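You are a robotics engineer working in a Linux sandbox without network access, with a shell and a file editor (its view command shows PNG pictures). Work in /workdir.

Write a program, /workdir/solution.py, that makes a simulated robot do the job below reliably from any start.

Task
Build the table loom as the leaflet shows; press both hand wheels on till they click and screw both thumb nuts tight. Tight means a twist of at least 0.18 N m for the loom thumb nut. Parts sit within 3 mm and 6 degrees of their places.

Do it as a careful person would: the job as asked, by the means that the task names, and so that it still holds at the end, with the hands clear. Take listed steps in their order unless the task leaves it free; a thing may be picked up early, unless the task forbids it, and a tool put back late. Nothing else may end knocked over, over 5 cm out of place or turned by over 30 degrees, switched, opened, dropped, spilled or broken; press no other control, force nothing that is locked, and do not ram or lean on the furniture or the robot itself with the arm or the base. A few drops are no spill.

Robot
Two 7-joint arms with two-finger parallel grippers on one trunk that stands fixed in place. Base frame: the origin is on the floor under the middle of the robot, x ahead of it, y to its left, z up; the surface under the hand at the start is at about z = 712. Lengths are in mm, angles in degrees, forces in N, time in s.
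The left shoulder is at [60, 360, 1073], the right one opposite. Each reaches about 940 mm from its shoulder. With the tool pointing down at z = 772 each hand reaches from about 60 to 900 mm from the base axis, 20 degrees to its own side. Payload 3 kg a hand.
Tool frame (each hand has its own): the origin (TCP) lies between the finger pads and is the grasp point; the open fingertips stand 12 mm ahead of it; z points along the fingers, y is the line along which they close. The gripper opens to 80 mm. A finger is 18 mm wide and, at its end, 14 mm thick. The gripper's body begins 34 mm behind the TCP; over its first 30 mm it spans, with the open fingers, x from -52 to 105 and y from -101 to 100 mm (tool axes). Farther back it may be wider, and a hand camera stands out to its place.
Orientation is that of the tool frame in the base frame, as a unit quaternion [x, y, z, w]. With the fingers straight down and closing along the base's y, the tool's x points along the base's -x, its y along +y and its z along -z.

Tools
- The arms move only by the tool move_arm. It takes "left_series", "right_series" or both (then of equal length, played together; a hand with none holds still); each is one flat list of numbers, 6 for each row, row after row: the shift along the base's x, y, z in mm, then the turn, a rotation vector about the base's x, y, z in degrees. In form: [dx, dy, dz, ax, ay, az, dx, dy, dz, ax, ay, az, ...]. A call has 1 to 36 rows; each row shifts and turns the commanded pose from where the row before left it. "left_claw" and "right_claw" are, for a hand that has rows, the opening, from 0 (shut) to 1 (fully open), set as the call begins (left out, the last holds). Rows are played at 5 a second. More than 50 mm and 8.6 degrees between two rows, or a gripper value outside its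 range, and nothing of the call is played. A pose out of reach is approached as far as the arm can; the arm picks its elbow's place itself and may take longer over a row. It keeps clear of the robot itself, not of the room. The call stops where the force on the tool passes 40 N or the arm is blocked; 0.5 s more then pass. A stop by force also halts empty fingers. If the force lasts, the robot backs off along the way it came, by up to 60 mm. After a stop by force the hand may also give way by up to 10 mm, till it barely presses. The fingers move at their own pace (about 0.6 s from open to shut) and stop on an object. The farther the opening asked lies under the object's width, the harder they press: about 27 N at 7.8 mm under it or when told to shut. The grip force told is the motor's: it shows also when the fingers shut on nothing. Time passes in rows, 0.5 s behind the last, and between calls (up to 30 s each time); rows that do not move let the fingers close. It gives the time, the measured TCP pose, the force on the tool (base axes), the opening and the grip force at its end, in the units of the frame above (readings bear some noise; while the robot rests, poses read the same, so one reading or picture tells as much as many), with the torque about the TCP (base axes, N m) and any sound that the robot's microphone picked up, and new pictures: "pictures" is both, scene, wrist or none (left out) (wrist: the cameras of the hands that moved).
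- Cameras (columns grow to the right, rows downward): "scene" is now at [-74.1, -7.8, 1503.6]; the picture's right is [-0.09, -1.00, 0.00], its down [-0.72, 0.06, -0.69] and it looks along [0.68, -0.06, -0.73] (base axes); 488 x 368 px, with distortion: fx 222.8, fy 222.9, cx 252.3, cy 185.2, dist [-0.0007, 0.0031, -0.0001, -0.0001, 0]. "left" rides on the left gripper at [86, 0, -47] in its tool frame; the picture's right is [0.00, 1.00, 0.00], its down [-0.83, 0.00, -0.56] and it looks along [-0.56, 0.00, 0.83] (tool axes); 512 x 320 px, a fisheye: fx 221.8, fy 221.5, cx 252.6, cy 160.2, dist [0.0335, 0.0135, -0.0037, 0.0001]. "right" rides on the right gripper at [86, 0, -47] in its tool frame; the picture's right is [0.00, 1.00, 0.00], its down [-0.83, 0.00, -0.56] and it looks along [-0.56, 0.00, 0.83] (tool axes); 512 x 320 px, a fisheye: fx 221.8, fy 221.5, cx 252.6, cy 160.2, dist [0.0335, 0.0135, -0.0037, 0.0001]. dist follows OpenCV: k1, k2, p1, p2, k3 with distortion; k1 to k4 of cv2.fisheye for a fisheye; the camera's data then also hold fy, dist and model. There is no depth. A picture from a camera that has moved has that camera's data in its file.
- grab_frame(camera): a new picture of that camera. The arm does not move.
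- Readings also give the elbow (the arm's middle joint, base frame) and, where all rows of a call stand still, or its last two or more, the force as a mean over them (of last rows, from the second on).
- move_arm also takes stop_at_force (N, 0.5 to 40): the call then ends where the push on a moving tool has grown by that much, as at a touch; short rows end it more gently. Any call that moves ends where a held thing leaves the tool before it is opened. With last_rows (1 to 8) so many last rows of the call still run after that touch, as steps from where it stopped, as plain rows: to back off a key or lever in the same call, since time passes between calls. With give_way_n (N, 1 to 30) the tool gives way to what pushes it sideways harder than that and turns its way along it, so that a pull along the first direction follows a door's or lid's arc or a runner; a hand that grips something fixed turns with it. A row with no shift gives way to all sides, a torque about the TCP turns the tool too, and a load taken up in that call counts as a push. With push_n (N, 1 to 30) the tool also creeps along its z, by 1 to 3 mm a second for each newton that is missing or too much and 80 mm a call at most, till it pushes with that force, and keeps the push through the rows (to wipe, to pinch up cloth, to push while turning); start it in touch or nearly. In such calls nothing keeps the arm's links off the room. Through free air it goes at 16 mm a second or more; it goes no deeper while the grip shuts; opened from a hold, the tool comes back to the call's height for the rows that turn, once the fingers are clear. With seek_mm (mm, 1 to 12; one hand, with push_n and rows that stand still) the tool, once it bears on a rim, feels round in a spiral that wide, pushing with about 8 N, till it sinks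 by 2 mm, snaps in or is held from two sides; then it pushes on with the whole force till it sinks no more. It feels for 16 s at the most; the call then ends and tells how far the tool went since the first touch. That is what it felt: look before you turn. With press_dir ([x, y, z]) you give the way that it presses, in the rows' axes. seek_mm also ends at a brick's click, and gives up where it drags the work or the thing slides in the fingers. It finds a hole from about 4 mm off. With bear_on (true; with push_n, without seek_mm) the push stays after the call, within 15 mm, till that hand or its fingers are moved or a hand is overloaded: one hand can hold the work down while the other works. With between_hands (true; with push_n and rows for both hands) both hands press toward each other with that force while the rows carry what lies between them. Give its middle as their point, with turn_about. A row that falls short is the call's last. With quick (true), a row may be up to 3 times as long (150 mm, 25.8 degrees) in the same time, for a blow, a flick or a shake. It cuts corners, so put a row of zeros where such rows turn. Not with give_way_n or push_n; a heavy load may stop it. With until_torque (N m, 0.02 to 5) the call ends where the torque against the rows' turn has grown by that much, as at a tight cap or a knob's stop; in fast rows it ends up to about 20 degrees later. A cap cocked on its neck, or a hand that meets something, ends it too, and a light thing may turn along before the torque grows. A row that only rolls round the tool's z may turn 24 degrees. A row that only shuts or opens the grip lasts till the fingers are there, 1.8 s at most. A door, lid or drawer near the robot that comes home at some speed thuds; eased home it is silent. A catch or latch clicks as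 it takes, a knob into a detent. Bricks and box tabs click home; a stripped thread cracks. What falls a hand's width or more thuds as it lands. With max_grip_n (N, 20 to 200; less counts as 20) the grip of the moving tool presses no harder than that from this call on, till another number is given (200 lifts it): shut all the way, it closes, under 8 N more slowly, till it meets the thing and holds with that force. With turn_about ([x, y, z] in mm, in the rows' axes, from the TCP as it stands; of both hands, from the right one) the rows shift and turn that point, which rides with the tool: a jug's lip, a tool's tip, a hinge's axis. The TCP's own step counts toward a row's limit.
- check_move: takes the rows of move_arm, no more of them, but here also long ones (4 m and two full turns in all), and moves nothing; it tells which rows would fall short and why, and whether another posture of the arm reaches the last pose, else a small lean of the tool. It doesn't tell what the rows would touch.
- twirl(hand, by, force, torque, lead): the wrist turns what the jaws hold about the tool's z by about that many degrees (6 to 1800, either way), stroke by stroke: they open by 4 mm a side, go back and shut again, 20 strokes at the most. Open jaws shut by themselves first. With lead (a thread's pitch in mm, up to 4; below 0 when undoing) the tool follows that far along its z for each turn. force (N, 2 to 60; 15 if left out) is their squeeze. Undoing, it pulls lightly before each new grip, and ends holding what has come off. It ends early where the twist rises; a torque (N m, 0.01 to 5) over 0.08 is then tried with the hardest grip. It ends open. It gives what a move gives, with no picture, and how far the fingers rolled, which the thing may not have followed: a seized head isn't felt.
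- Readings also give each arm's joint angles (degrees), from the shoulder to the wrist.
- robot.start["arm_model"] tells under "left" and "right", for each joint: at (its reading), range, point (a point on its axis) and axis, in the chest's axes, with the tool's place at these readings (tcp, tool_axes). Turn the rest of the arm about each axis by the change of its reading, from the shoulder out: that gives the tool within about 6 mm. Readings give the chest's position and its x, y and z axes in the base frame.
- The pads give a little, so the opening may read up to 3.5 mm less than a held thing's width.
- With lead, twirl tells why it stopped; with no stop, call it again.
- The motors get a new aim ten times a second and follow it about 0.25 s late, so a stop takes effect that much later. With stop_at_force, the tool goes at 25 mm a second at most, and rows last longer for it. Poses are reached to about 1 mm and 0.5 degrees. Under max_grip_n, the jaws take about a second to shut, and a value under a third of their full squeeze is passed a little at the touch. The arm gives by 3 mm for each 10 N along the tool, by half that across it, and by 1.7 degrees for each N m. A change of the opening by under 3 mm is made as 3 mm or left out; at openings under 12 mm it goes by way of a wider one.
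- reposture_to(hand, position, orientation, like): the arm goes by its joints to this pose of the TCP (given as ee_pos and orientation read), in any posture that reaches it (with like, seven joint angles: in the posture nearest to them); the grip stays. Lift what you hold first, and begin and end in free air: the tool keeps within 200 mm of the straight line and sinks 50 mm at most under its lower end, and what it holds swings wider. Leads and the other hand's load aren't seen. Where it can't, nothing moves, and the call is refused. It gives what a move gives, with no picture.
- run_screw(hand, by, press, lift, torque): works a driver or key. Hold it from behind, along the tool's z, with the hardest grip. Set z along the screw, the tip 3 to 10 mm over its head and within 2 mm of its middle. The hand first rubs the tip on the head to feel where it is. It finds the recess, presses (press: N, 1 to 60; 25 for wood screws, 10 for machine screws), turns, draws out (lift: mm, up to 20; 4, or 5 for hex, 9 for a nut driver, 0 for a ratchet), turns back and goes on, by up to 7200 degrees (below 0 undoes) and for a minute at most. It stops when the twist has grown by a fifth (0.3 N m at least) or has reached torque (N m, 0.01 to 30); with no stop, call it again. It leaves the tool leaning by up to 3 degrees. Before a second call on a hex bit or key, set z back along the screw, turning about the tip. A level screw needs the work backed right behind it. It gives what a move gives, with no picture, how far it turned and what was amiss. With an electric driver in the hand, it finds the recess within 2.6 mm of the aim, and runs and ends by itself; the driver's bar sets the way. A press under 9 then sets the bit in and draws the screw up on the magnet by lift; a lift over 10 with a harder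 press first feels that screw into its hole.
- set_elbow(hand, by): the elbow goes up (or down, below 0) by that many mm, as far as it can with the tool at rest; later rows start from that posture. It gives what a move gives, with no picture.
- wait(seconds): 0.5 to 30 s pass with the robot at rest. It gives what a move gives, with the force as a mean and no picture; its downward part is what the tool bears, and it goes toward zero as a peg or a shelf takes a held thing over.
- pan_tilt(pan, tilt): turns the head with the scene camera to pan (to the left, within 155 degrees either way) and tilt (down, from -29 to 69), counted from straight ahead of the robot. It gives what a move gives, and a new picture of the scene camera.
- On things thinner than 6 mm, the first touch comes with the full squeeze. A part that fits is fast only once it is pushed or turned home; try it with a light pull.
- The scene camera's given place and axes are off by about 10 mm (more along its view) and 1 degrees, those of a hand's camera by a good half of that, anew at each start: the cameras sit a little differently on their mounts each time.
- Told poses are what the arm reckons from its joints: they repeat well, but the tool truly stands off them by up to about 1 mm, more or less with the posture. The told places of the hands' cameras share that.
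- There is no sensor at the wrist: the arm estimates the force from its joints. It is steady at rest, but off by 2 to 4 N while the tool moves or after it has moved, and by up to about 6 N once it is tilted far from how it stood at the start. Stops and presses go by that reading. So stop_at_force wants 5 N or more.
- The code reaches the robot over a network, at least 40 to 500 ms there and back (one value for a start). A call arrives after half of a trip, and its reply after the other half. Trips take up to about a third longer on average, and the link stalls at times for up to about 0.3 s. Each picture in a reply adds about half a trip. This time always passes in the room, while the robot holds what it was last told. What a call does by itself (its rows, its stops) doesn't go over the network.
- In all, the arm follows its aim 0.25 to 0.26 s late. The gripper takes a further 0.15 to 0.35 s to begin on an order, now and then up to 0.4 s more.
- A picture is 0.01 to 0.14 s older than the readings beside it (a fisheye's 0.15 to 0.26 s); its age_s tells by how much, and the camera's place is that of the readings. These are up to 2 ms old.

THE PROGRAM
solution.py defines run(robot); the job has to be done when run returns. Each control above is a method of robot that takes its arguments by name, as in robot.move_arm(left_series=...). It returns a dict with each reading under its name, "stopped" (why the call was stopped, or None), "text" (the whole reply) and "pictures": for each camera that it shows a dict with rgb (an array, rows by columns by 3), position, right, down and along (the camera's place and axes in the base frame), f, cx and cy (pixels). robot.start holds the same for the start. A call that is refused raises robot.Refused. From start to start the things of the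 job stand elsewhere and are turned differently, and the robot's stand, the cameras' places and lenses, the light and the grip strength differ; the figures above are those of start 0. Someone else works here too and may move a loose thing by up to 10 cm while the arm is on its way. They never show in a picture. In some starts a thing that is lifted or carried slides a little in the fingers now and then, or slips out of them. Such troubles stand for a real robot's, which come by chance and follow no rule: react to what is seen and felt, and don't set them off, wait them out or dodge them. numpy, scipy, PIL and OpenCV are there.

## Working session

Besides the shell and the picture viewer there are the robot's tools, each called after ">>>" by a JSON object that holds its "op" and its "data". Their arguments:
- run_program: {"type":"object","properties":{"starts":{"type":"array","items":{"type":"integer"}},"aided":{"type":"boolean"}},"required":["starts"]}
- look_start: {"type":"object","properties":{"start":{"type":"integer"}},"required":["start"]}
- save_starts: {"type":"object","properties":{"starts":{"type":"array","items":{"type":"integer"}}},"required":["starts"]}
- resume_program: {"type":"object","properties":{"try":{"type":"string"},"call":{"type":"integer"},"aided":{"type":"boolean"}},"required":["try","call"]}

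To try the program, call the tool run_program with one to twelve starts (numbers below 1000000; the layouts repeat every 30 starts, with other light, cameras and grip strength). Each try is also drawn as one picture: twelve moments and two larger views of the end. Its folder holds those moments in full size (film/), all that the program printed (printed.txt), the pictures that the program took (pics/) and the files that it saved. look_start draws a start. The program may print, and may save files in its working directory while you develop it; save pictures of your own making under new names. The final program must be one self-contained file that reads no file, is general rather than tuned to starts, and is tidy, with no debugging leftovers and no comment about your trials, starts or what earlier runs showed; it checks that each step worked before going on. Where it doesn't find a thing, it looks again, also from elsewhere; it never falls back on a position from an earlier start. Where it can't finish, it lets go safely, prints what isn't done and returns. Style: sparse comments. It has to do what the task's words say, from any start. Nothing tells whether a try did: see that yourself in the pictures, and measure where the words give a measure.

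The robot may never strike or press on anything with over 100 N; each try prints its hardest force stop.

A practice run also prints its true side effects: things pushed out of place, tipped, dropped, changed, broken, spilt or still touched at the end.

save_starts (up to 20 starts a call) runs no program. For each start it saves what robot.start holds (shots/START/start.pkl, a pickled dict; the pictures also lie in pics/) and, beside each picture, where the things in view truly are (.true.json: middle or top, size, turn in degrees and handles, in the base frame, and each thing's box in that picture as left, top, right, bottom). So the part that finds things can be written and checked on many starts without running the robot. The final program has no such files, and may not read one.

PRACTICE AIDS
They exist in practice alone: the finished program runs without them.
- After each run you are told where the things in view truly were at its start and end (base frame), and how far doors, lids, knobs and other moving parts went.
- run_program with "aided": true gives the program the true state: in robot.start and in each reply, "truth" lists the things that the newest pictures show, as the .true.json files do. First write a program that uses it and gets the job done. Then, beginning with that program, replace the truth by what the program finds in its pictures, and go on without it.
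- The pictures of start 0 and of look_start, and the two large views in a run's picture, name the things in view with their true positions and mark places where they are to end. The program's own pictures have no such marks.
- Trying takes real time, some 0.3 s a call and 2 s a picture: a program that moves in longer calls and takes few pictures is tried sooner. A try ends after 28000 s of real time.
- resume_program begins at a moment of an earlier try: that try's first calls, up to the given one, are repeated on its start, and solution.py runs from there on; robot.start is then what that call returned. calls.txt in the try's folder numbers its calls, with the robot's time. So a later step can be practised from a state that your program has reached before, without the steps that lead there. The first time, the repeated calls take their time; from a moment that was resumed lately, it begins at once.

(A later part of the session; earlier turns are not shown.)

```bash
cd /workdir && ls && wc -l src/*.py && cat mk.py && cat src/a_geom.py src/b_parts.py
```

```text
L
S
dev
mk.py
pics
runs
shots
solution.py
src
src_015
src_020
src_021
src_024
start0
tab.py
tmp
up.py
  231 src/a_geom.py
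   81 src/b_parts.py
  192 src/c_arm.py
  134 src/d_view.py
  159 src/e_fit.py
  159 src/f_find.py
  286 src/g_plan.py
  241 src/h_look.py
  411 src/i_build.py
 1894 total
# python3 mk.py [final] [stop=word] [resume=run:call] [extra=file]
import sys,glob,pickle,base64
a=dict((x+'=').split('=')[:2] for x in sys.argv[1:])
s='\n'.join(open(f).read() for f in sorted(glob.glob('/workdir/src/*.py')))
if 'final' not in a:
    R=None
    if 'resume' in a:
        d,n=a['resume'].split(':'); st=pickle.load(open(f'/workdir/runs/{d}/snaps.pkl','rb'))[1]
        R=base64.b64encode(pickle.dumps((int(n),st[int(n)]))).decode()
    s+='\nSTOP=%r\nRESUME=%r\n'%(a.get('stop'),R)+open('/workdir/dev/am.py').read()+open('/workdir/dev/log.py').read()
    if 'extra' in a: s+=open(a['extra']).read()
open('/workdir/solution.py','w').write(s); compile(s,'s','exec')
"""Builds the table loom. Lengths are in mm, angles in degrees, poses are 4 x 4 matrices."""
import itertools
import re

import cv2
import numpy as np
from scipy.ndimage import gaussian_filter1d
from scipy.optimize import least_squares
from scipy.spatial import ConvexHull
from scipy.spatial.transform import Rotation

X, Y, Z = np.eye(3)


# ---------------------------------------------------------------- geometry

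def shift(*v):
    T = np.eye(4)
    T[:3, 3] = v[0] if len(v) == 1 else v
    return T


def turn(axis, deg=1.0):
    T = np.eye(4)
    T[:3, :3] = Rotation.from_rotvec(np.radians(deg) * np.asarray(axis, float)).as_matrix()
    return T


def inv(T):
    out = np.eye(4)
    out[:3, :3] = T[:3, :3].T
    out[:3, 3] = -T[:3, :3].T @ T[:3, 3]
    return out


def apply(T, points):
    return np.asarray(points, float) @ T[:3, :3].T + T[:3, 3]


def small(v):
    """The pose for a shift and a rotation vector."""
    return shift(v[:3]) @ turn(v[3:6])


def rotvec(R):
    return np.degrees(Rotation.from_matrix(R[:3, :3]).as_rotvec())


def step(A, B):
    """Shift and turn, in base axes, that lead from pose A to pose B."""
    return np.r_[B[:3, 3] - A[:3, 3], rotvec(B[:3, :3] @ A[:3, :3].T)]


def stepped(A, v):
    B = turn(v[3:6]) @ A
    B[:3, 3] = A[:3, 3] + v[:3]
    return B


def norm(v):
    return np.linalg.norm(v, axis=-1)


def unit(v):
    return v / (norm(v)[..., None] + 1e-12)


def angle(a, b):
    return np.degrees(np.arccos(np.clip(unit(a) @ unit(b), -1, 1)))


def heading(v):
    return np.degrees(np.arctan2(v[..., 1], v[..., 0]))


def swing(a, b):
    """The shortest turn that takes direction a to direction b."""
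    return turn(unit(np.cross(a, b)), angle(a, b))


DOWN = turn(Y, 180)


def tool(position, yaw=0.0, lean=0.0):
    """Fingers down, the camera facing `yaw`, then leant so that the fingers point that way."""
    return shift(position) @ turn(Z, yaw) @ turn(Y, -lean) @ DOWN


def span(r):
    return (-r, r) if np.isscalar(r) else r


def box(x, y, z):
    return np.array(list(itertools.product(span(x), span(y), span(z))), float)


def lathe(axis, *rings, at=(0, 0, 0), n=24):
    """A convex body of revolution from (height, radius) pairs."""
    a = (np.arange(n) + 0.5) * 2 * np.pi / n
    points = np.vstack([np.c_[np.full(n, h), r * np.cos(a), r * np.sin(a)] for h, r in rings])
    return np.roll(points, axis, 1) + at


def mirrored(pieces, axis):
    return pieces + [p * np.where(np.arange(3) == axis, -1, 1) for p in pieces]


class Boxes:
    """Oriented boxes, for clearance checks."""

    def __init__(self, centre, axes, half):
        self.centre, self.axes, self.half = centre, axes, half

    @staticmethod
    def around(pieces):
        """One box for each piece, but four that make an octagon for a thick round one."""
        rows = []
        for p in pieces:
            centre, half = (p.max(0) + p.min(0)) / 2, (p.max(0) - p.min(0)) / 2
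            if len(p) > 40 and half[1] > 10:
                axis = X if np.isclose(half[1], half[2]) else Z
                rows += [(centre, turn(axis, a)[:3, :3], half * (1, 0.42, 1)) for a in range(0, 180, 45)]
            else:
                rows.append((centre, np.eye(3), half))
        return Boxes(*map(np.array, zip(*rows)))

    @staticmethod
    def join(groups):
        return Boxes(*(np.concatenate([getattr(g, k) for g in groups]) for k in ("centre", "axes", "half")))

    def at(self, T):
        return Boxes(apply(T, self.centre), T[:3, :3] @ self.axes, self.half)

    def gaps(self, other, limit=30.0, rise=0.0):
        """For each box a lower bound of its distance to the other group while it rises, below 0 where they overlap."""
        centre = self.centre + rise / 2 * Z
        reach_a = (np.abs(self.axes) @ self.half[..., None])[..., 0] + rise / 2 * Z
        reach_b = (np.abs(other.axes) @ other.half[..., None])[..., 0]
        i, j = np.nonzero(np.abs(centre[:, 2, None] - other.centre[:, 2]) - reach_a[:, 2, None] < reach_b[:, 2] + limit)
        for k in (1, 0):
            close = np.abs(centre[i, k] - other.centre[j, k]) - reach_a[i, k] - reach_b[j, k] < limit
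            i, j = i[close], j[close]
        out = np.full(len(centre), limit)
        if len(i):
            A, B = self.axes[i].transpose(0, 2, 1), other.axes[j].transpose(0, 2, 1)
            mixed = np.hstack([np.cross(A[:, :, None], B[:, None]).reshape(-1, 9, 3), np.cross(A, Z), np.cross(B, Z)])
            ways = np.hstack([A, B, np.where(norm(mixed)[..., None] > 1e-3, unit(mixed), A[:, :1])])
            gap = (np.abs(ways @ (centre[i] - other.centre[j])[..., None]) - np.abs(ways[..., 2:]) * rise / 2
                   - np.abs(ways @ self.axes[i]) @ self.half[i][..., None]
                   - np.abs(ways @ other.axes[j]) @ other.half[j][..., None])
            np.minimum.at(out, i, gap[..., 0].max(1))
        return out


class Shape:
    """A union of convex pieces, with points along its edges for fitting it to pictures."""

    def __init__(self, pieces, pitch=2.0, marks=()):
        self.pieces, self.pitch = pieces, pitch
        self.boxes = Boxes.around(pieces)
        self.corners = np.vstack(pieces)
        self.middle = (self.corners.min(0) + self.corners.max(0)) / 2
        self.radius = norm(self.corners - self.middle).max()
        self.skins = [np.unique((p + p[:, None]).reshape(-1, 3) / 2, axis=0) if len(p) < 16 else p for p in pieces]
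        hulls = [ConvexHull(p) for p in pieces]
        self.planes = [np.unique(h.equations.round(5), axis=0) for h in hulls]
        rows = []
        for k, hull in enumerate(hulls):
            own = []
            for f, g in ((f, g) for f, around in enumerate(hull.neighbors) for g in around if g > f):
                n1, n2 = hull.equations[[f, g], :3]
                if n1 @ n2 < 0.9999:
                    a, b = hull.points[np.intersect1d(hull.simplices[f], hull.simplices[g])]
                    own += self.sample(a, b, n1, n2, pitch)
            p, _, n1, n2 = np.array(own).transpose(1, 0, 2)
            buried = self.contains(p + 0.2 * n1 - 0.1 * n2, k) | self.contains(p + 0.2 * n2 - 0.1 * n1, k)
            rows += list(itertools.compress(own, ~buried))
        for outline, normal in marks:
            for a, b in zip(outline, np.roll(outline, 1, 0)):
                rows += self.sample(a, b, normal, normal, pitch)
        self.point, self.tangent, self.n1, self.n2 = np.array(rows).transpose(1, 0, 2)
        bend = (self.n1 * self.n2).sum(1)
        self.sharp = (bend < 0.75) | (bend > 0.9999)

    @staticmethod
    def sample(a, b, n1, n2, pitch):
        n = max(1, round(norm(b - a) / pitch))
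        return [(a + (b - a) * (i + 0.5) / n, unit(b - a), n1, n2) for i in range(n)]

    def contains(self, points, but=None):
        inside = np.zeros(len(points), bool)
        for k, planes in enumerate(self.planes):
            if k != but:
                inside |= (points @ planes[:, :3].T + planes[:, 3]).max(1) < 0
        return inside

    def hides(self, eye, points, grow=-0.15):
        """Which of the points (in the shape's frame) it hides from the eye."""
        ray = points - eye
        t = np.clip(ray @ (self.middle - eye) / (ray * ray).sum(1), 0, 1)
        near = np.nonzero(norm(eye + ray * t[:, None] - self.middle) < self.radius + max(grow, 0) + 1)[0]
        hidden = np.zeros(len(points), bool)
        for planes in self.planes if len(near) else ():
            rate = ray[near] @ planes[:, :3].T
            rate[np.abs(rate) < 1e-9] = 1e-9
            t = (grow - planes[:, :3] @ eye - planes[:, 3]) / rate
            enter = np.maximum(np.where(rate < 0, t, 0).max(1), 0)
            hidden[near] |= enter < np.minimum(np.where(rate > 0, t, 1).min(1), 1)
        return hidden


class Thing:
    def __init__(self, kind, pose, shape=None):
        self.kind, self.pose, self.shape = kind, pose, shape or SHAPES[kind]
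        self.sure, self.handled, self.setbacks, self.origin = True, 0, 0, pose

    @property
    def middle(self):
        return apply(self.pose, self.shape.middle)

    @property
    def boxes(self):
        return self.shape.boxes.at(self.pose)

    def at(self, pose):
        return Thing(self.kind, pose, self.shape)

    def hides(self, eye, points, grow):
        back = inv(self.pose)
        return self.shape.hides(apply(back, eye), apply(back, points), grow)


# ---------------------------------------------------------------- the kit
# The kit's frame lies in the middle of the loom base's top, x along the beams, away from their stubs.

MAT_Z, TABLE_Z = -14.0, -20.0
MAT_X, MAT_Y = (-205.0, 105.0), (-380.0, 380.0)


def tooth(x0, x1, z0, z1, lead0=2.0, lead1=2.0):
    outline = [(x0, z0), (x1, z0), (x0, z1 - 1.5 * lead0), (x0 + lead0, z1), (x1, z1 - 1.5 * lead1), (x1 - lead1, z1)]
    return np.array([(x, y, z) for x, z in outline for y in (-6, 6)], float)


def flat(outline, z):
    return np.array([(x, y, h) for x, y in outline for h in np.atleast_1d(z)], float)


def oblong(x, y, z):
    return box(x, y, (z,))[[0, 1, 3, 2]]


def boat(quarter):
    half = quarter + [(-x, y) for x, y in quarter[::-1] if x]
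    return half + [(x, -y) for x, y in half[::-1] if y]


HEDDLE = Shape([box(66.2, 3, (0, 79)), box(52.4, 4.9, (0, 10.5)), box(52.4, 4.9, (68.7, 79))])
SHAPES = {
    "side": Shape([box(80, 6, (-10, 0)), box(122, 6, (0, 20)), tooth(-12.6, 12.6, 20, 102),
                   lathe(2, (102, 3), (121, 3), (123, 1.5), n=12)]
                  + mirrored([box((19.4, 34), 6, (20, 50)), tooth(19.4, 34, 50, 102, 2, 0), tooth(34, 55.6, 20, 50, 0, 2),
                              box((55.6, 68.4), 6, (20, 36)), tooth(68.4, 93.6, 20, 50),
                              box((93.6, 106.4), 6, (20, 24)), tooth(106.4, 122, 20, 50, 2, 0)], 0)),
    "beam": Shape([lathe(0, (-43.2, 12.8), (42.2, 12.8)), lathe(0, (-52, 12), (52, 12)),
                   lathe(0, (-72.5, 6), (68, 6)), lathe(0, (-84.5, 2.5), (-82.5, 4.5), (-72, 4.5))]),
    "rod": Shape([lathe(0, (-52, 8), (52, 8)), lathe(0, (-66.3, 6), (66.3, 6))]),
    "blue heddle": HEDDLE,
    "yellow heddle": HEDDLE,
    "key": Shape([box(12.6, 6.6, (-0.6, 13)), box(5.9, 4.9, (-13, -0.6))] + mirrored([box(12.6, (6.6, 9), (-5.4, 13))], 1), 1.3),
    "wheel": Shape([lathe(0, (-7.6, 19.9), (7.6, 19.9), n=32)], 1.5, [(lathe(0, (7.8, 4.7), n=16), X)]),
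    "bar": Shape([box(74, 26, 5)], marks=[(oblong(39, 12, 5), Z)]
                 + [(lathe(2, (5, 3.7), at=(x, 0, 0), n=16), Z) for x in (-60, 60)]),
    "nut": Shape([lathe(2, (-2.5, 12.4), (6.5, 12.4), n=48), lathe(2, (-6.5, 6.5), (-2.5, 6.5))], 1.5,
                 [(lathe(2, (6.5 * s, 3.2), n=16), s * Z) for s in (-1, 1)]),
    "shuttle": Shape([flat(boat([(37.5, 0), (30.6, 6.6), (18, 10.4)]), (-8.2, 7.5))], 1.5,
                     [(flat(boat([(17, 2.2), (0, 4.8)]), 8.2), Z)]),
}
SHAPES["shuttle"].boxes = Boxes.around([box(x, y, 8) for x, y in ((21, 10.4), (30, 7.5), (36, 3))])


def posts(places, x, y, height):
    return [box(x, y, (MAT_Z + 0.6, MAT_Z + height)) + (a, b, 0) for a, b in places]


def nest_posts(xs, ys, apart, x, y, height):
    return posts([(a, b + s * apart) for a in xs for b in ys for s in (-1, 1)], x, y, height)


BASE = Shape([box(75, 125, (MAT_Z + 0.6, 0))], 3.0, [(oblong((x - 6.4, x + 6.4), 80.4, 0), Z) for x in (-60, 60)])
MAT = Shape([box(MAT_X, MAT_Y, (TABLE_Z, MAT_Z))], 6.0)
TABLE = Shape([box((-228, 600), 1000, (TABLE_Z - 40, TABLE_Z))], 500)
HOLDERS = [Shape(pieces, 2.5) for pieces in (
    nest_posts((-165, -105), (165, 225), 11.4, 5, 4.6, 13),
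    nest_posts((-105, 5), (285, 345), 10.1, 12, 3.5, 9),
    nest_posts((-10, 60), (170, 225), 9.1, 8, 3.5, 12),
    nest_posts((-40, 80), (-175, -235), 10.1, 4, 3.5, 20),
    nest_posts((-40, 80), (-295, -345), 10.1, 4, 3.5, 14),
    posts([(x, y) for x in (-148, -122) for y in (-175, -235)], 3.4, 12, 8)
    + nest_posts((-135,), (-175, -235), 17.4, 9, 2.8, 5),
    mirrored(mirrored(posts([(80, 121.7)], 3.5, 11.7, 5) + posts([(68.2, 130)], 8.3, 3.5, 5), 0), 1),
)]

FINGER = Shape([box(9, (0, 14), (-6, 12)),
                np.vstack([box(9, (4, 14), (-6,)), box(10.5, (15, 26), (-24,))]), box(10.5, (0, 26), (-40, -24))], 9)

NESTS = ([("side", shift(-50, y, -4)) for y in (345, 285)]
         + [("beam", shift(20, y, -1)) for y in (-175, -235)]
         + [("wheel", shift(-135, y, 6)) for y in (-174.5, -234.5)]
         + [("rod", shift(20, y, -6)) for y in (-295, -345)]
         + [("yellow heddle", shift(25, 170, MAT_Z)), ("blue heddle", shift(25, 225, MAT_Z)),
            ("bar", shift(-172, 30, -1) @ turn(Z, 90))])
```

```bash
cd /workdir && cat src/c_arm.py && cat dev/log.py dev/am.py
```

```text
# ---------------------------------------------------------------- arms

class Trouble(Exception):
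    """A step did not work out."""


def attempt(action, *arguments):
    try:
        action(*arguments)
    except Trouble as trouble:
        print(f"Setback: {trouble}.")
        return False
    return True


class Chain:
    """Kinematics of one arm, for judging which poses it reaches with ease."""

    def __init__(self, model, chest):
        self.at = np.array(model["at"])
        self.low, self.high = np.array(model["range"]).T
        self.point = apply(chest, model["point"])
        self.axis = unit(np.array(model["axis"]) @ chest[:3, :3].T)
        tip = shift(model["tcp"])
        tip[:3, :3] = Rotation.from_matrix(np.array(model["tool_axes"]).T).as_matrix()
        self.tip = chest @ tip
        self.sense = np.sign(self.axis[0, 2])

    def forward(self, q):
        R, p = np.tile(np.eye(3), (len(q), 1, 1)), np.zeros((len(q), 3))
        points, axes = [], []
        for point, axis, a in zip(self.point, self.axis, np.radians(q - self.at).T):
            points.append(R @ point + p)
            axes.append(R @ axis)
            K = np.cross(np.eye(3), axis)
            R = R @ (np.eye(3) + np.sin(a)[:, None, None] * K + (1 - np.cos(a))[:, None, None] * (K @ K))
            p = points[-1] - R @ point
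        tcp = R @ self.tip[:3, 3] + p
        points, axes = np.stack(points, 1), np.stack(axes, 1)
        return R @ self.tip[:3, :3], tcp, points, axes

    def split(self, T):
        """Tool poses as their lean from the vertical, their yaw within the wrist's travel, and the wrist's roll."""
        z = T[..., :3, 2]
        lean = unit(np.cross(-Z, z)) * np.arccos(np.clip(-z[..., 2:], -1, 1))
        bearing = heading(T[..., :3, 3] - self.point[0])
        roll = self.sense * (bearing - heading(Rotation.from_rotvec(-lean).apply(-T[..., :3, 0])))
        middle = (self.low[6] + self.high[6]) / 2
        roll = (roll - middle + 180) % 360 - 180 + middle
        return np.degrees(lean), bearing - self.sense * roll, roll

    def eased(self, T):
        """The pose with no more lean than its distance calls for."""
        out = (T[:3, 3] - self.point[0]) * (1, 1, 0)
        lean = turn(unit(np.cross(-Z, out)), np.clip((norm(out) - 760) / 4, 0, 40))
        return shift(T[:3, 3]) @ lean @ turn(Z, self.split(T)[1]) @ DOWN

    def solve(self, poses):
        """Joint angles for each pose, and how many degrees they keep from any limit (below 0: out of reach)."""
        poses = np.array(poses)
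        q = np.tile([0.0, 30, 0, 105, 0, 45, 0], (len(poses), 1))
        q[:, 0], q[:, 6] = self.sense * heading(poses[:, :3, 3] - self.point[0]), self.split(poses)[2]
        rest = q.copy()
        for k in range(24):
            R, p, points, axes = self.forward(q)
            J = np.concatenate([np.cross(axes, p[:, None] - points) / 300, axes], 2).transpose(0, 2, 1)
            miss = np.c_[(poses[:, :3, 3] - p) / 300,
                         Rotation.from_matrix(poses[:, :3, :3] @ R.transpose(0, 2, 1)).as_rotvec()]
            ease = 0.5 * (np.clip(q, self.low + 18, self.high - 18) - q) + (rest - q) * [0, 0, .08, 0, .08, 0, 0]
            ease = np.radians(ease)[..., None] * (k < 17)
            Jt = J.transpose(0, 2, 1)
            dq = np.degrees(ease + Jt @ np.linalg.solve(J @ Jt + 0.002 * np.eye(6), miss[..., None] - J @ ease))[..., 0]
            q = np.clip(q + dq / np.maximum(1, np.abs(dq).max(1, keepdims=True) / 20), self.low, self.high)
            q[:, 3] = np.maximum(q[:, 3], STRAIGHT_ELBOW)
        room = np.minimum(q - self.low, self.high - q)
        room[:, 3] = np.minimum(room[:, 3], (q[:, 3] - STRAIGHT_ELBOW) / 2)
        return q, np.where(norm(miss) < 0.005, room.min(1), -1.0)

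    def balls(self, poses):
        """For each pose, balls (middle and radius) that cover the forearm and the hand."""
        _, _, points, axes = self.forward(self.solve(poses)[0])
        wrist, along, across = points[:, 4], axes[:, 4], axes[:, 5]
        balls = [(wrist + d * along, 60) for d in range(0, 351, 70)]
        balls += [(wrist + d * along + s * across, 50) for d in (0, 80, 160) for s in (-60, 60)]
        balls += [((poses @ (x, y, z, 1))[:, :3], r) for x, y, z, r in
                  [(0, 0, -130, 55), (0, 0, -190, 55), (0, 0, -250, 55), (0, -70, -70, 40), (0, 0, -70, 40),
                   (0, 70, -70, 40), (85, 0, -65, 25), (0, 0, -10, 25)]]
        return np.stack([np.c_[middle, np.full(len(poses), r)] for middle, r in balls], 1)


STRAIGHT_ELBOW = 27.0
TOUCH = 8.0


class Arm:
    def __init__(self, link, name):
        self.link, self.name = link, name
        chest = shift(link.state["chest position"])
        chest[:3, :3] = np.array(link.state["chest axes"]).T
        self.chain = Chain(link.state["arm_model"][name], chest)
        self.aim = self.pose
        self.side = np.sign(self.chain.point[0, 1])
        self.home = tool(self.chain.point[0] + (510, 270 * self.side, -90))
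        self.offset, self.cast = np.eye(4), np.zeros(3)
        self.load = self.hold = self.first_hold = self.gripped = None
        self.slid = self.cramped = False

    def reading(self, key):
        return np.array(self.link.state[f"{self.name}_{key}"], float)

    @property
    def pose(self):
        T = shift(self.reading("ee_pos"))
        T[:3, :3] = Rotation.from_quat(self.reading("orientation")).as_matrix()
        return T

    @property
    def width(self):
        return float(self.reading("width"))

    @property
    def force(self):
        return self.reading("wrist_force")

    @property
    def torque(self):
        return self.reading("ft_torque")[2]

    def play(self, poses, opening=None, **options):
        """Leads the aim through the poses; gives why it stopped, if it did."""
        if opening is not None:
            options[f"{self.name}_claw"] = float(np.clip(opening / 80, 0, 1))
        for k in range(0, len(poses), 36):
            leg = poses[k:k + 36]
            rows = [step(a, b) for a, b in zip([self.aim] + leg, leg)]
            options[f"{self.name}_series"] = [round(float(v), 4) for v in np.ravel(rows)]
            reply = self.link.call("move_arm", **options)
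            self.aim = leg[-1]
            if reply["stopped"] or "out of reach" in reply["text"]:
                self.aim = self.pose
                return reply["stopped"]
        return None

    def line(self, A, B, pace=45.0):
        (lean_a, yaw_a, _), (lean_b, yaw_b, _) = self.chain.split(A), self.chain.split(B)
        sweep = norm(lean_b - lean_a) + abs(yaw_b - yaw_a)
        n = max(1, int(np.ceil(max(norm(B[:3, 3] - A[:3, 3]) / pace, sweep / 8.4))))
        return [shift(A[:3, 3] + t * (B - A)[:3, 3]) @ turn(lean_a + t * (lean_b - lean_a))
                @ turn(Z, yaw_a + t * (yaw_b - yaw_a)) @ DOWN for t in np.arange(1, n + 1) / n]

    def go(self, *goals, pace=45.0, rest=0, **options):
        poses = [T for A, B in zip((self.aim,) + goals, goals) for T in self.line(A, B, pace)]
        return self.play(poses + poses[-1:] * rest, **options)

    def feel(self, goal, pace=4.0, force=TOUCH):
        """Goes straight to the goal, but stops at a touch; gives whether it did."""
        start, way = self.aim, step(self.aim, goal)
        stopped = self.go(goal, pace=pace, stop_at_force=force)
        if stopped and "on the row's line" in self.link.state["text"]:
            self.aim = stepped(start, way * (step(start, self.pose)[:3] @ way[:3]) / (way[:3] @ way[:3] + 1e-9))
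        return bool(stopped)

    def misses(self, goal):
        miss = step(self.pose, goal)
        return norm(miss[:3]) > 5 or norm(miss[3:]) > 3

    def snap(self):
        picture = self.link.call("grab_frame", camera=self.name)["pictures"][self.name]
        return View(picture, self.offset, self.cast, fingers(self.pose, self.width))

    def grip(self, opening, **options):
        self.play([self.aim], opening, **options)
        return self.width


class Link:
    """The robot, with its newest readings."""

    def __init__(self, robot):
        self.robot = robot
        self.state, self.clicks = dict(robot.start), 0

    def call(self, control, **arguments):
        try:
            reply = getattr(self.robot, control)(**arguments)
        except self.robot.Refused as refusal:
            raise Trouble(f"the robot refused {control}: {refusal}")
        self.state.update(reply)
        self.clicks += bool(re.search("heard:.*(snap|click)", reply.get("text", "")))
        return reply


# ================================================================ dev harness
import pickle, time, traceback
np.set_printoptions(precision=1,suppress=True,linewidth=200,sign=' ')
class D: n=0; cap=1300; watch=None; truth={}; now=[]; snaps=[]; B=None; depth=0; f=None; quiet=0; states={}
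def log(*a):
    if D.f is None: D.f=open('log.txt','w')
    D.f.write('%4d %6.1f '%(D.n,D.B.link.state['time'] if D.B else 0)+' '*D.depth+' '.join(str(x) for x in a)+'\n'); D.f.flush()
def f1(v): return '['+' '.join('%.1f'%x for x in np.ravel(v))+']'
def kitp(p): return f1(apply(inv(D.B.scene.kit),p))
def terr(th):
    nm={'wheel':'hand wheel'}.get(th.kind,th.kind)
    T=[t for t in D.now if nm in t['name']]
    if not T: return ''
    t=min(T,key=lambda t:norm(t['centre']-th.middle))
    return 'TRUE err'+f1(th.middle-t['centre'])+' yaw %.1f/%d tilt %.1f/%d'%(heading(th.pose[:3,0])%180,t['yaw']%180,angle(th.pose[:3,2],Z),t['tilt'])
_call=Link.call
def call(self,control,**k):
    D.n+=1
    if D.n>D.cap: print('CAP'); raise KeyboardInterrupt
    if D.watch is not None and control=='move_arm': k['pictures']='scene'
    r=_call(self,control,**k)
    if D.watch is not None and control=='move_arm':
        out=[]
        for t in r.get('truth') or []:
            c=np.array(t['centre'])-D.B.scene.kit[:3,3].round(); key=(t['name'].split()[-1],c[0]>20,int(c[1]>40)-int(c[1]<-40)); o=D.watch.get(key,(c,t['tilt'])); D.watch[key]=o
            if 'nut' not in key[0] and (np.abs(c-o[0]).max()>1.5 or abs(t['tilt']-o[1])>3): out.append('%s%s t%d'%(key[0],c.astype(int).tolist(),t['tilt'])); D.watch[key]=c,t['tilt']
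        h='left' if 'left_series' in k else 'right'
        if out: log('watch','claw' if h+'_claw' in k else 'stroke' if 'until_torque' in k else 'move','w',r[h+'_width'],'F',f1(r[h+'_wrist_force']),*out)
    if control=='grab_frame': D.now=r.get('truth') or []
    extra=[l for l in r.get('text','').split('\n') if l and not l.startswith(('time','left_','right_','chest','head','left joint','right joint','stops so far','picture','truth'))]
    if control!='grab_frame':
        h=k.get('hand') or ('left' if 'left_series' in k else 'right')
        if extra or 'stop_at_force' in k or D.verbose:
            log('.',control,h[0],f1(r[h+'_ee_pos']),'F',f1(r[h+'_wrist_force']),'T',r[h+'_ft_torque'][2],'w',r[h+'_width'],' | '.join(extra).replace("the force on the tool changed by as much as was asked; the commanded pose now lies on the row's line, as far along as the tool got",'touch')[:260])
    return r
Link.call=call; D.verbose=False
def state():
    B=D.B; s=B.scene
    return dict(kit=s.kit,parts=[(t.kind,t.pose,t.sure,t.handled) for t in s.parts],room=[(t.kind,t.pose,t.shape.pieces) for t in s.room],
        seats=[(s.parts.index(x.part) if x.part else None,x.done,x.pose.copy()) for x in s.seats],lost=[(t.kind,t.pose) for t in s.lost],
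        arms=[(a.offset,a.cast,s.parts.index(a.load) if a.load else None,a.hold,a.pose,a.width) for a in B.arms])
def restore(B,S):
    s=B.scene; s.move_kit(S['kit']@inv(s.kit)); s.parts=[]
    for k,p,su,h in S['parts']: t=Thing(k,np.array(p)); t.sure=su; t.handled=h; s.parts.append(t)
    s.room=[Thing(k,p,Shape(pc,500 if k=='table' else 50)) for k,p,pc in S['room']]; s.lost=[Thing(*x) for x in S['lost']]
    for x,(i,d,p) in zip(s.seats,S['seats']): x.part=None if i is None else s.parts[i]; x.done=d; x.pose=p; x.fast=d and x.kind in('wheel','nut')
    for a,(o,c,l,h,_,w) in zip(B.arms,S['arms']): a.offset=o; a.cast=c; a.load=None if l is None else s.parts[l]; a.hold=a.first_hold=h; a.gripped=w
_snap=Arm.snap
def snap(self):
    v=_snap(self); v.n=D.n; D.snaps.append(dict(n=D.n,arm=self.name,truth=D.now,state=state())); return v
Arm.snap=snap
def show(x):
    if isinstance(x,Thing): return x.kind+kitp(x.middle)
    if isinstance(x,Arm): return x.name
    if isinstance(x,Move): return 'move'
    if isinstance(x,View): return 'v%d'%x.n
    if isinstance(x,np.ndarray): return f1(x[:3,3]) if x.shape==(4,4) else f1(x)
    if isinstance(x,list): return '('+','.join(show(y) for y in x[:4])+')'
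    if isinstance(x,float): return '%.2f'%x
    return str(x)
def wrap(cls,name,before=True,after=None,verbose=False):
    f=getattr(cls,name,None)
    if f is None: return
    def g(self,*a,**k):
        if before: log(name,*[show(x) for x in a],*(['%s=%s'%(q,show(x)) for q,x in k.items()]))
        D.depth+=1; v=D.verbose; D.verbose=v or verbose
        try: r=f(self,*a,**k)
        finally: D.depth-=1; D.verbose=v
        if after: log(name,'->',after(self,r,*a))
        return r
    setattr(cls,name,g)
def descr(sc,m,th,*a):
    if not m: return 'NONE'
    A=th.pose@m.reach; B=sc.kit@m.goal@m.hold; c=m.arm.chain
    return '%s c%.1f w%d o%d pick(l%d y%d m%d) put(l%d y%d m%d) hold%s %s'%(m.arm.name[0],m.cost,m.width,m.opening,leaning(A),c.split(A)[1],c.solve([A])[1][0],leaning(B),c.split(B)[1],c.solve([B])[1][0],f1(m.hold[:3,3]),m.seat or ('stage',m.goal[:3,3].round().tolist(),round(angle(m.goal[:3,2],Z))))
for n in 'survey search grasp put slide_heddles straighten carry review set_down jiggle slide'.split(): wrap(Builder,n)
wrap(Builder,'press',verbose=True); wrap(Builder,'tighten'); wrap(Builder,'twist',after=lambda s,r,*a:r,verbose=True)
wrap(Builder,'inspect',after=lambda s,r,t,*a:show(t)+' up'+f1(t.pose[2,:3])+terr(t))
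wrap(Builder,'lower',False,lambda s,r,a,g,e,x:str(r)+' miss'+f1(step(g,a.pose@inv(a.hold)))+('' if r else ' !!'))
wrap(Builder,'shows_seated',False,lambda s,r,*a:str(r[0])+('' if r[0] else ' !!'))
wrap(Builder,'hook',after=lambda s,r,*a:'touched !!' if r else 'free',before=False)
_ti=Builder.tighten
def tighten(self,seat):
    D.watch={} if 'truth' in self.link.state else None
    try: return _ti(self,seat)
    finally: D.watch=None; log('turned',seat.turned)
Builder.tighten=tighten
_ms=Arm.misses
def misses(self,goal):
    r=_ms(self,goal)
    if r and norm(step(self.aim,goal))<1: log('!! misses',self.name,f1(step(goal,self.pose)),f1(self.reading('joint angles')))
    return r
Arm.misses=misses
wrap(Builder,'discover',False,lambda s,r,k,*a:' '.join(show(t) for t in s.scene.parts if t.kind==k))
wrap(Scene,'plan',False,descr)
_un=Builder.unwind
def unwind(self,arm):
    q=arm.reading('joint angles'); p=arm.chain.solve([arm.pose])[0][0]
    if np.abs(q-p).max()>45 or arm.cramped: log('wound',arm.name,arm.cramped,q.round().tolist(),p.round().tolist())
    return _un(self,arm)
Builder.unwind=unwind
_g=Builder.gauge
def gauge(self,arm,near):
    D.quiet+=1; D.marks=[]; h=arm.hold
    try: r=_g(self,arm,near)
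    finally: D.quiet-=1
    log('gauge',arm.load.kind,'v%d'%D.n,'marks',' '.join('%.2f'%m for m in D.marks),f1(step(inv(h),inv(arm.hold))),'' if r else 'MOVED','SLID'*bool(arm.slid),terr(arm.load.at(arm.pose@inv(arm.hold))))
    return r
Builder.gauge=gauge; D.marks=[]
_hi=home_in
def home_in(views,thing,others):
    D.quiet+=1
    try: r=_hi(views,thing,others)
    finally: D.quiet-=1
    if r[0]>.55: log('home_in',show(views),show(thing),show(r[1]),'mark %.2f'%r[0],terr(r[1]))
    return r
_adv=Builder.advance
def advance(self,seat):
    log('=====',seat,'cpu %.0f'%time.process_time()); D.states[D.n]=state()
    if STOP and STOP in str(seat): raise KeyboardInterrupt
    return _adv(self,seat)
Builder.advance=advance
_tr=Trouble.__init__
def tinit(self,*a): _tr(self,*a); log('!! TROUBLE',*a)
Trouble.__init__=tinit
_track=track
def track(views,thing,others,spread,tries=400,frame=None):
    r=_track(views,thing,others,spread,tries,frame)
    D.marks.append(r[1])
    if not D.quiet:
        F=shift(thing.middle) if frame is None else frame
        log('track',thing.kind,show(views),'mark %.2f'%r[1],f1(step(np.eye(4),inv(F)@r[0].pose@inv(thing.pose)@F)),terr(r[0]))
    return r
_ident=identify
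def identify(kind,spot,views,*a,**k):
    D.quiet+=1
    try: r=_ident(kind,spot,views,*a,**k)
    finally: D.quiet-=1
    if r: log('identify',show(views),show(r[0][1]),'mark %.2f rival %.2f'%(r[0][0],max([m for m,t in r if not alike(t,r[0][1])],default=0)),'up',f1(r[0][1].pose[2,:3]))
    return r
_mk=Scene.move_kit
def move_kit(self,move):
    K=self.kit; _mk(self,move)
    if D.B: log('kit',f1(self.kit[:3,3]),'yaw %.2f'%heading(self.kit[:3,0]),'by',f1(step(K,self.kit)[:3]))
Scene.move_kit=move_kit
_init=Builder.__init__
def init(self,robot):
    if RESUME: robot.start.setdefault('arm_model',AM)
    _init(self,robot); D.B=self
    if RESUME:
        import base64
        D.n,S=pickle.loads(base64.b64decode(RESUME)); restore(self,S); self.survey=lambda:None
Builder.__init__=init
_run=run
def run(robot):
    try: _run(robot)
    except KeyboardInterrupt: pass
    except Exception: log(traceback.format_exc()); print(traceback.format_exc()[-600:])
    finally:
        log('END cpu %.0f'%time.process_time()); pickle.dump((D.snaps,D.states),open('snaps.pkl','wb'))
AM={'left': {'at': [12.68, 0.67, 5.46, 127.46, -0.08, 51.87, 18.15], 'range': [[-164.0, 164.0], [-99.0, 99.0], [-164.0, 164.0], [6.0, 174.0], [-164.0, 164.0], [-33.0, 179.0], [-209.0, 119.0]], 'point': [[60.0, 360.0, 0.0], [60.0, 360.0, 0.0], [63.6, 359.2, 316.0], [142.0, 333.5, 315.0], [477.4, 223.5, 142.9], [477.4, 223.5, 142.9], [561.0, 196.0, 35.9]], 'axis': [[0.0, 0.0, -1.0], [0.2194, 0.9756, 0.0], [-0.0113, 0.0025, -0.9999], [0.3112, 0.9503, -0.0011], [-0.7474, 0.2455, 0.6173], [0.312, 0.9501, 0.0], [-0.0001, 0.0001, 1.0]], 'slides': [False, False, False, False, False, False, False], 'tcp': [561.0, 196.0, -64.1], 'tool_axes': [[-1.0, 0.0005, -0.0001], [0.0005, 1.0, -0.0001], [0.0001, -0.0001, -1.0]]}, 'right':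 {'at': [6.22, -12.81, 6.97, 134.81, 1.84, 57.91, 12.02], 'range': [[-164.0, 164.0], [-99.0, 99.0], [-164.0, 164.0], [6.0, 174.0], [-164.0, 164.0], [-33.0, 179.0], [-209.0, 119.0]], 'point': [[60.0, -360.0, 0.0], [60.0, -360.0, 0.0], [-9.7, -367.6, 308.1], [68.6, -349.0, 326.3], [429.1, -269.3, 192.2], [429.1, -269.3, 192.2], [515.2, -250.9, 85.2]], 'axis': [[0.0, 0.0, 1.0], [-0.1084, 0.9941, 0.0], [-0.2204, -0.024, 0.9751], [-0.2252, 0.9739, -0.0269], [0.8286, 0.177, -0.5311], [-0.2087, 0.978, 0.0002], [0.0, 0.0002, -1.0]], 'slides': [False, False, False, False, False, False, False], 'tcp': [515.2, -250.9, -14.8], 'tool_axes': [[-1.0, -0.0004, 0.0], [-0.0004, 1.0, 0.0002], [0.0, 0.0002, -1.0]]}}
```

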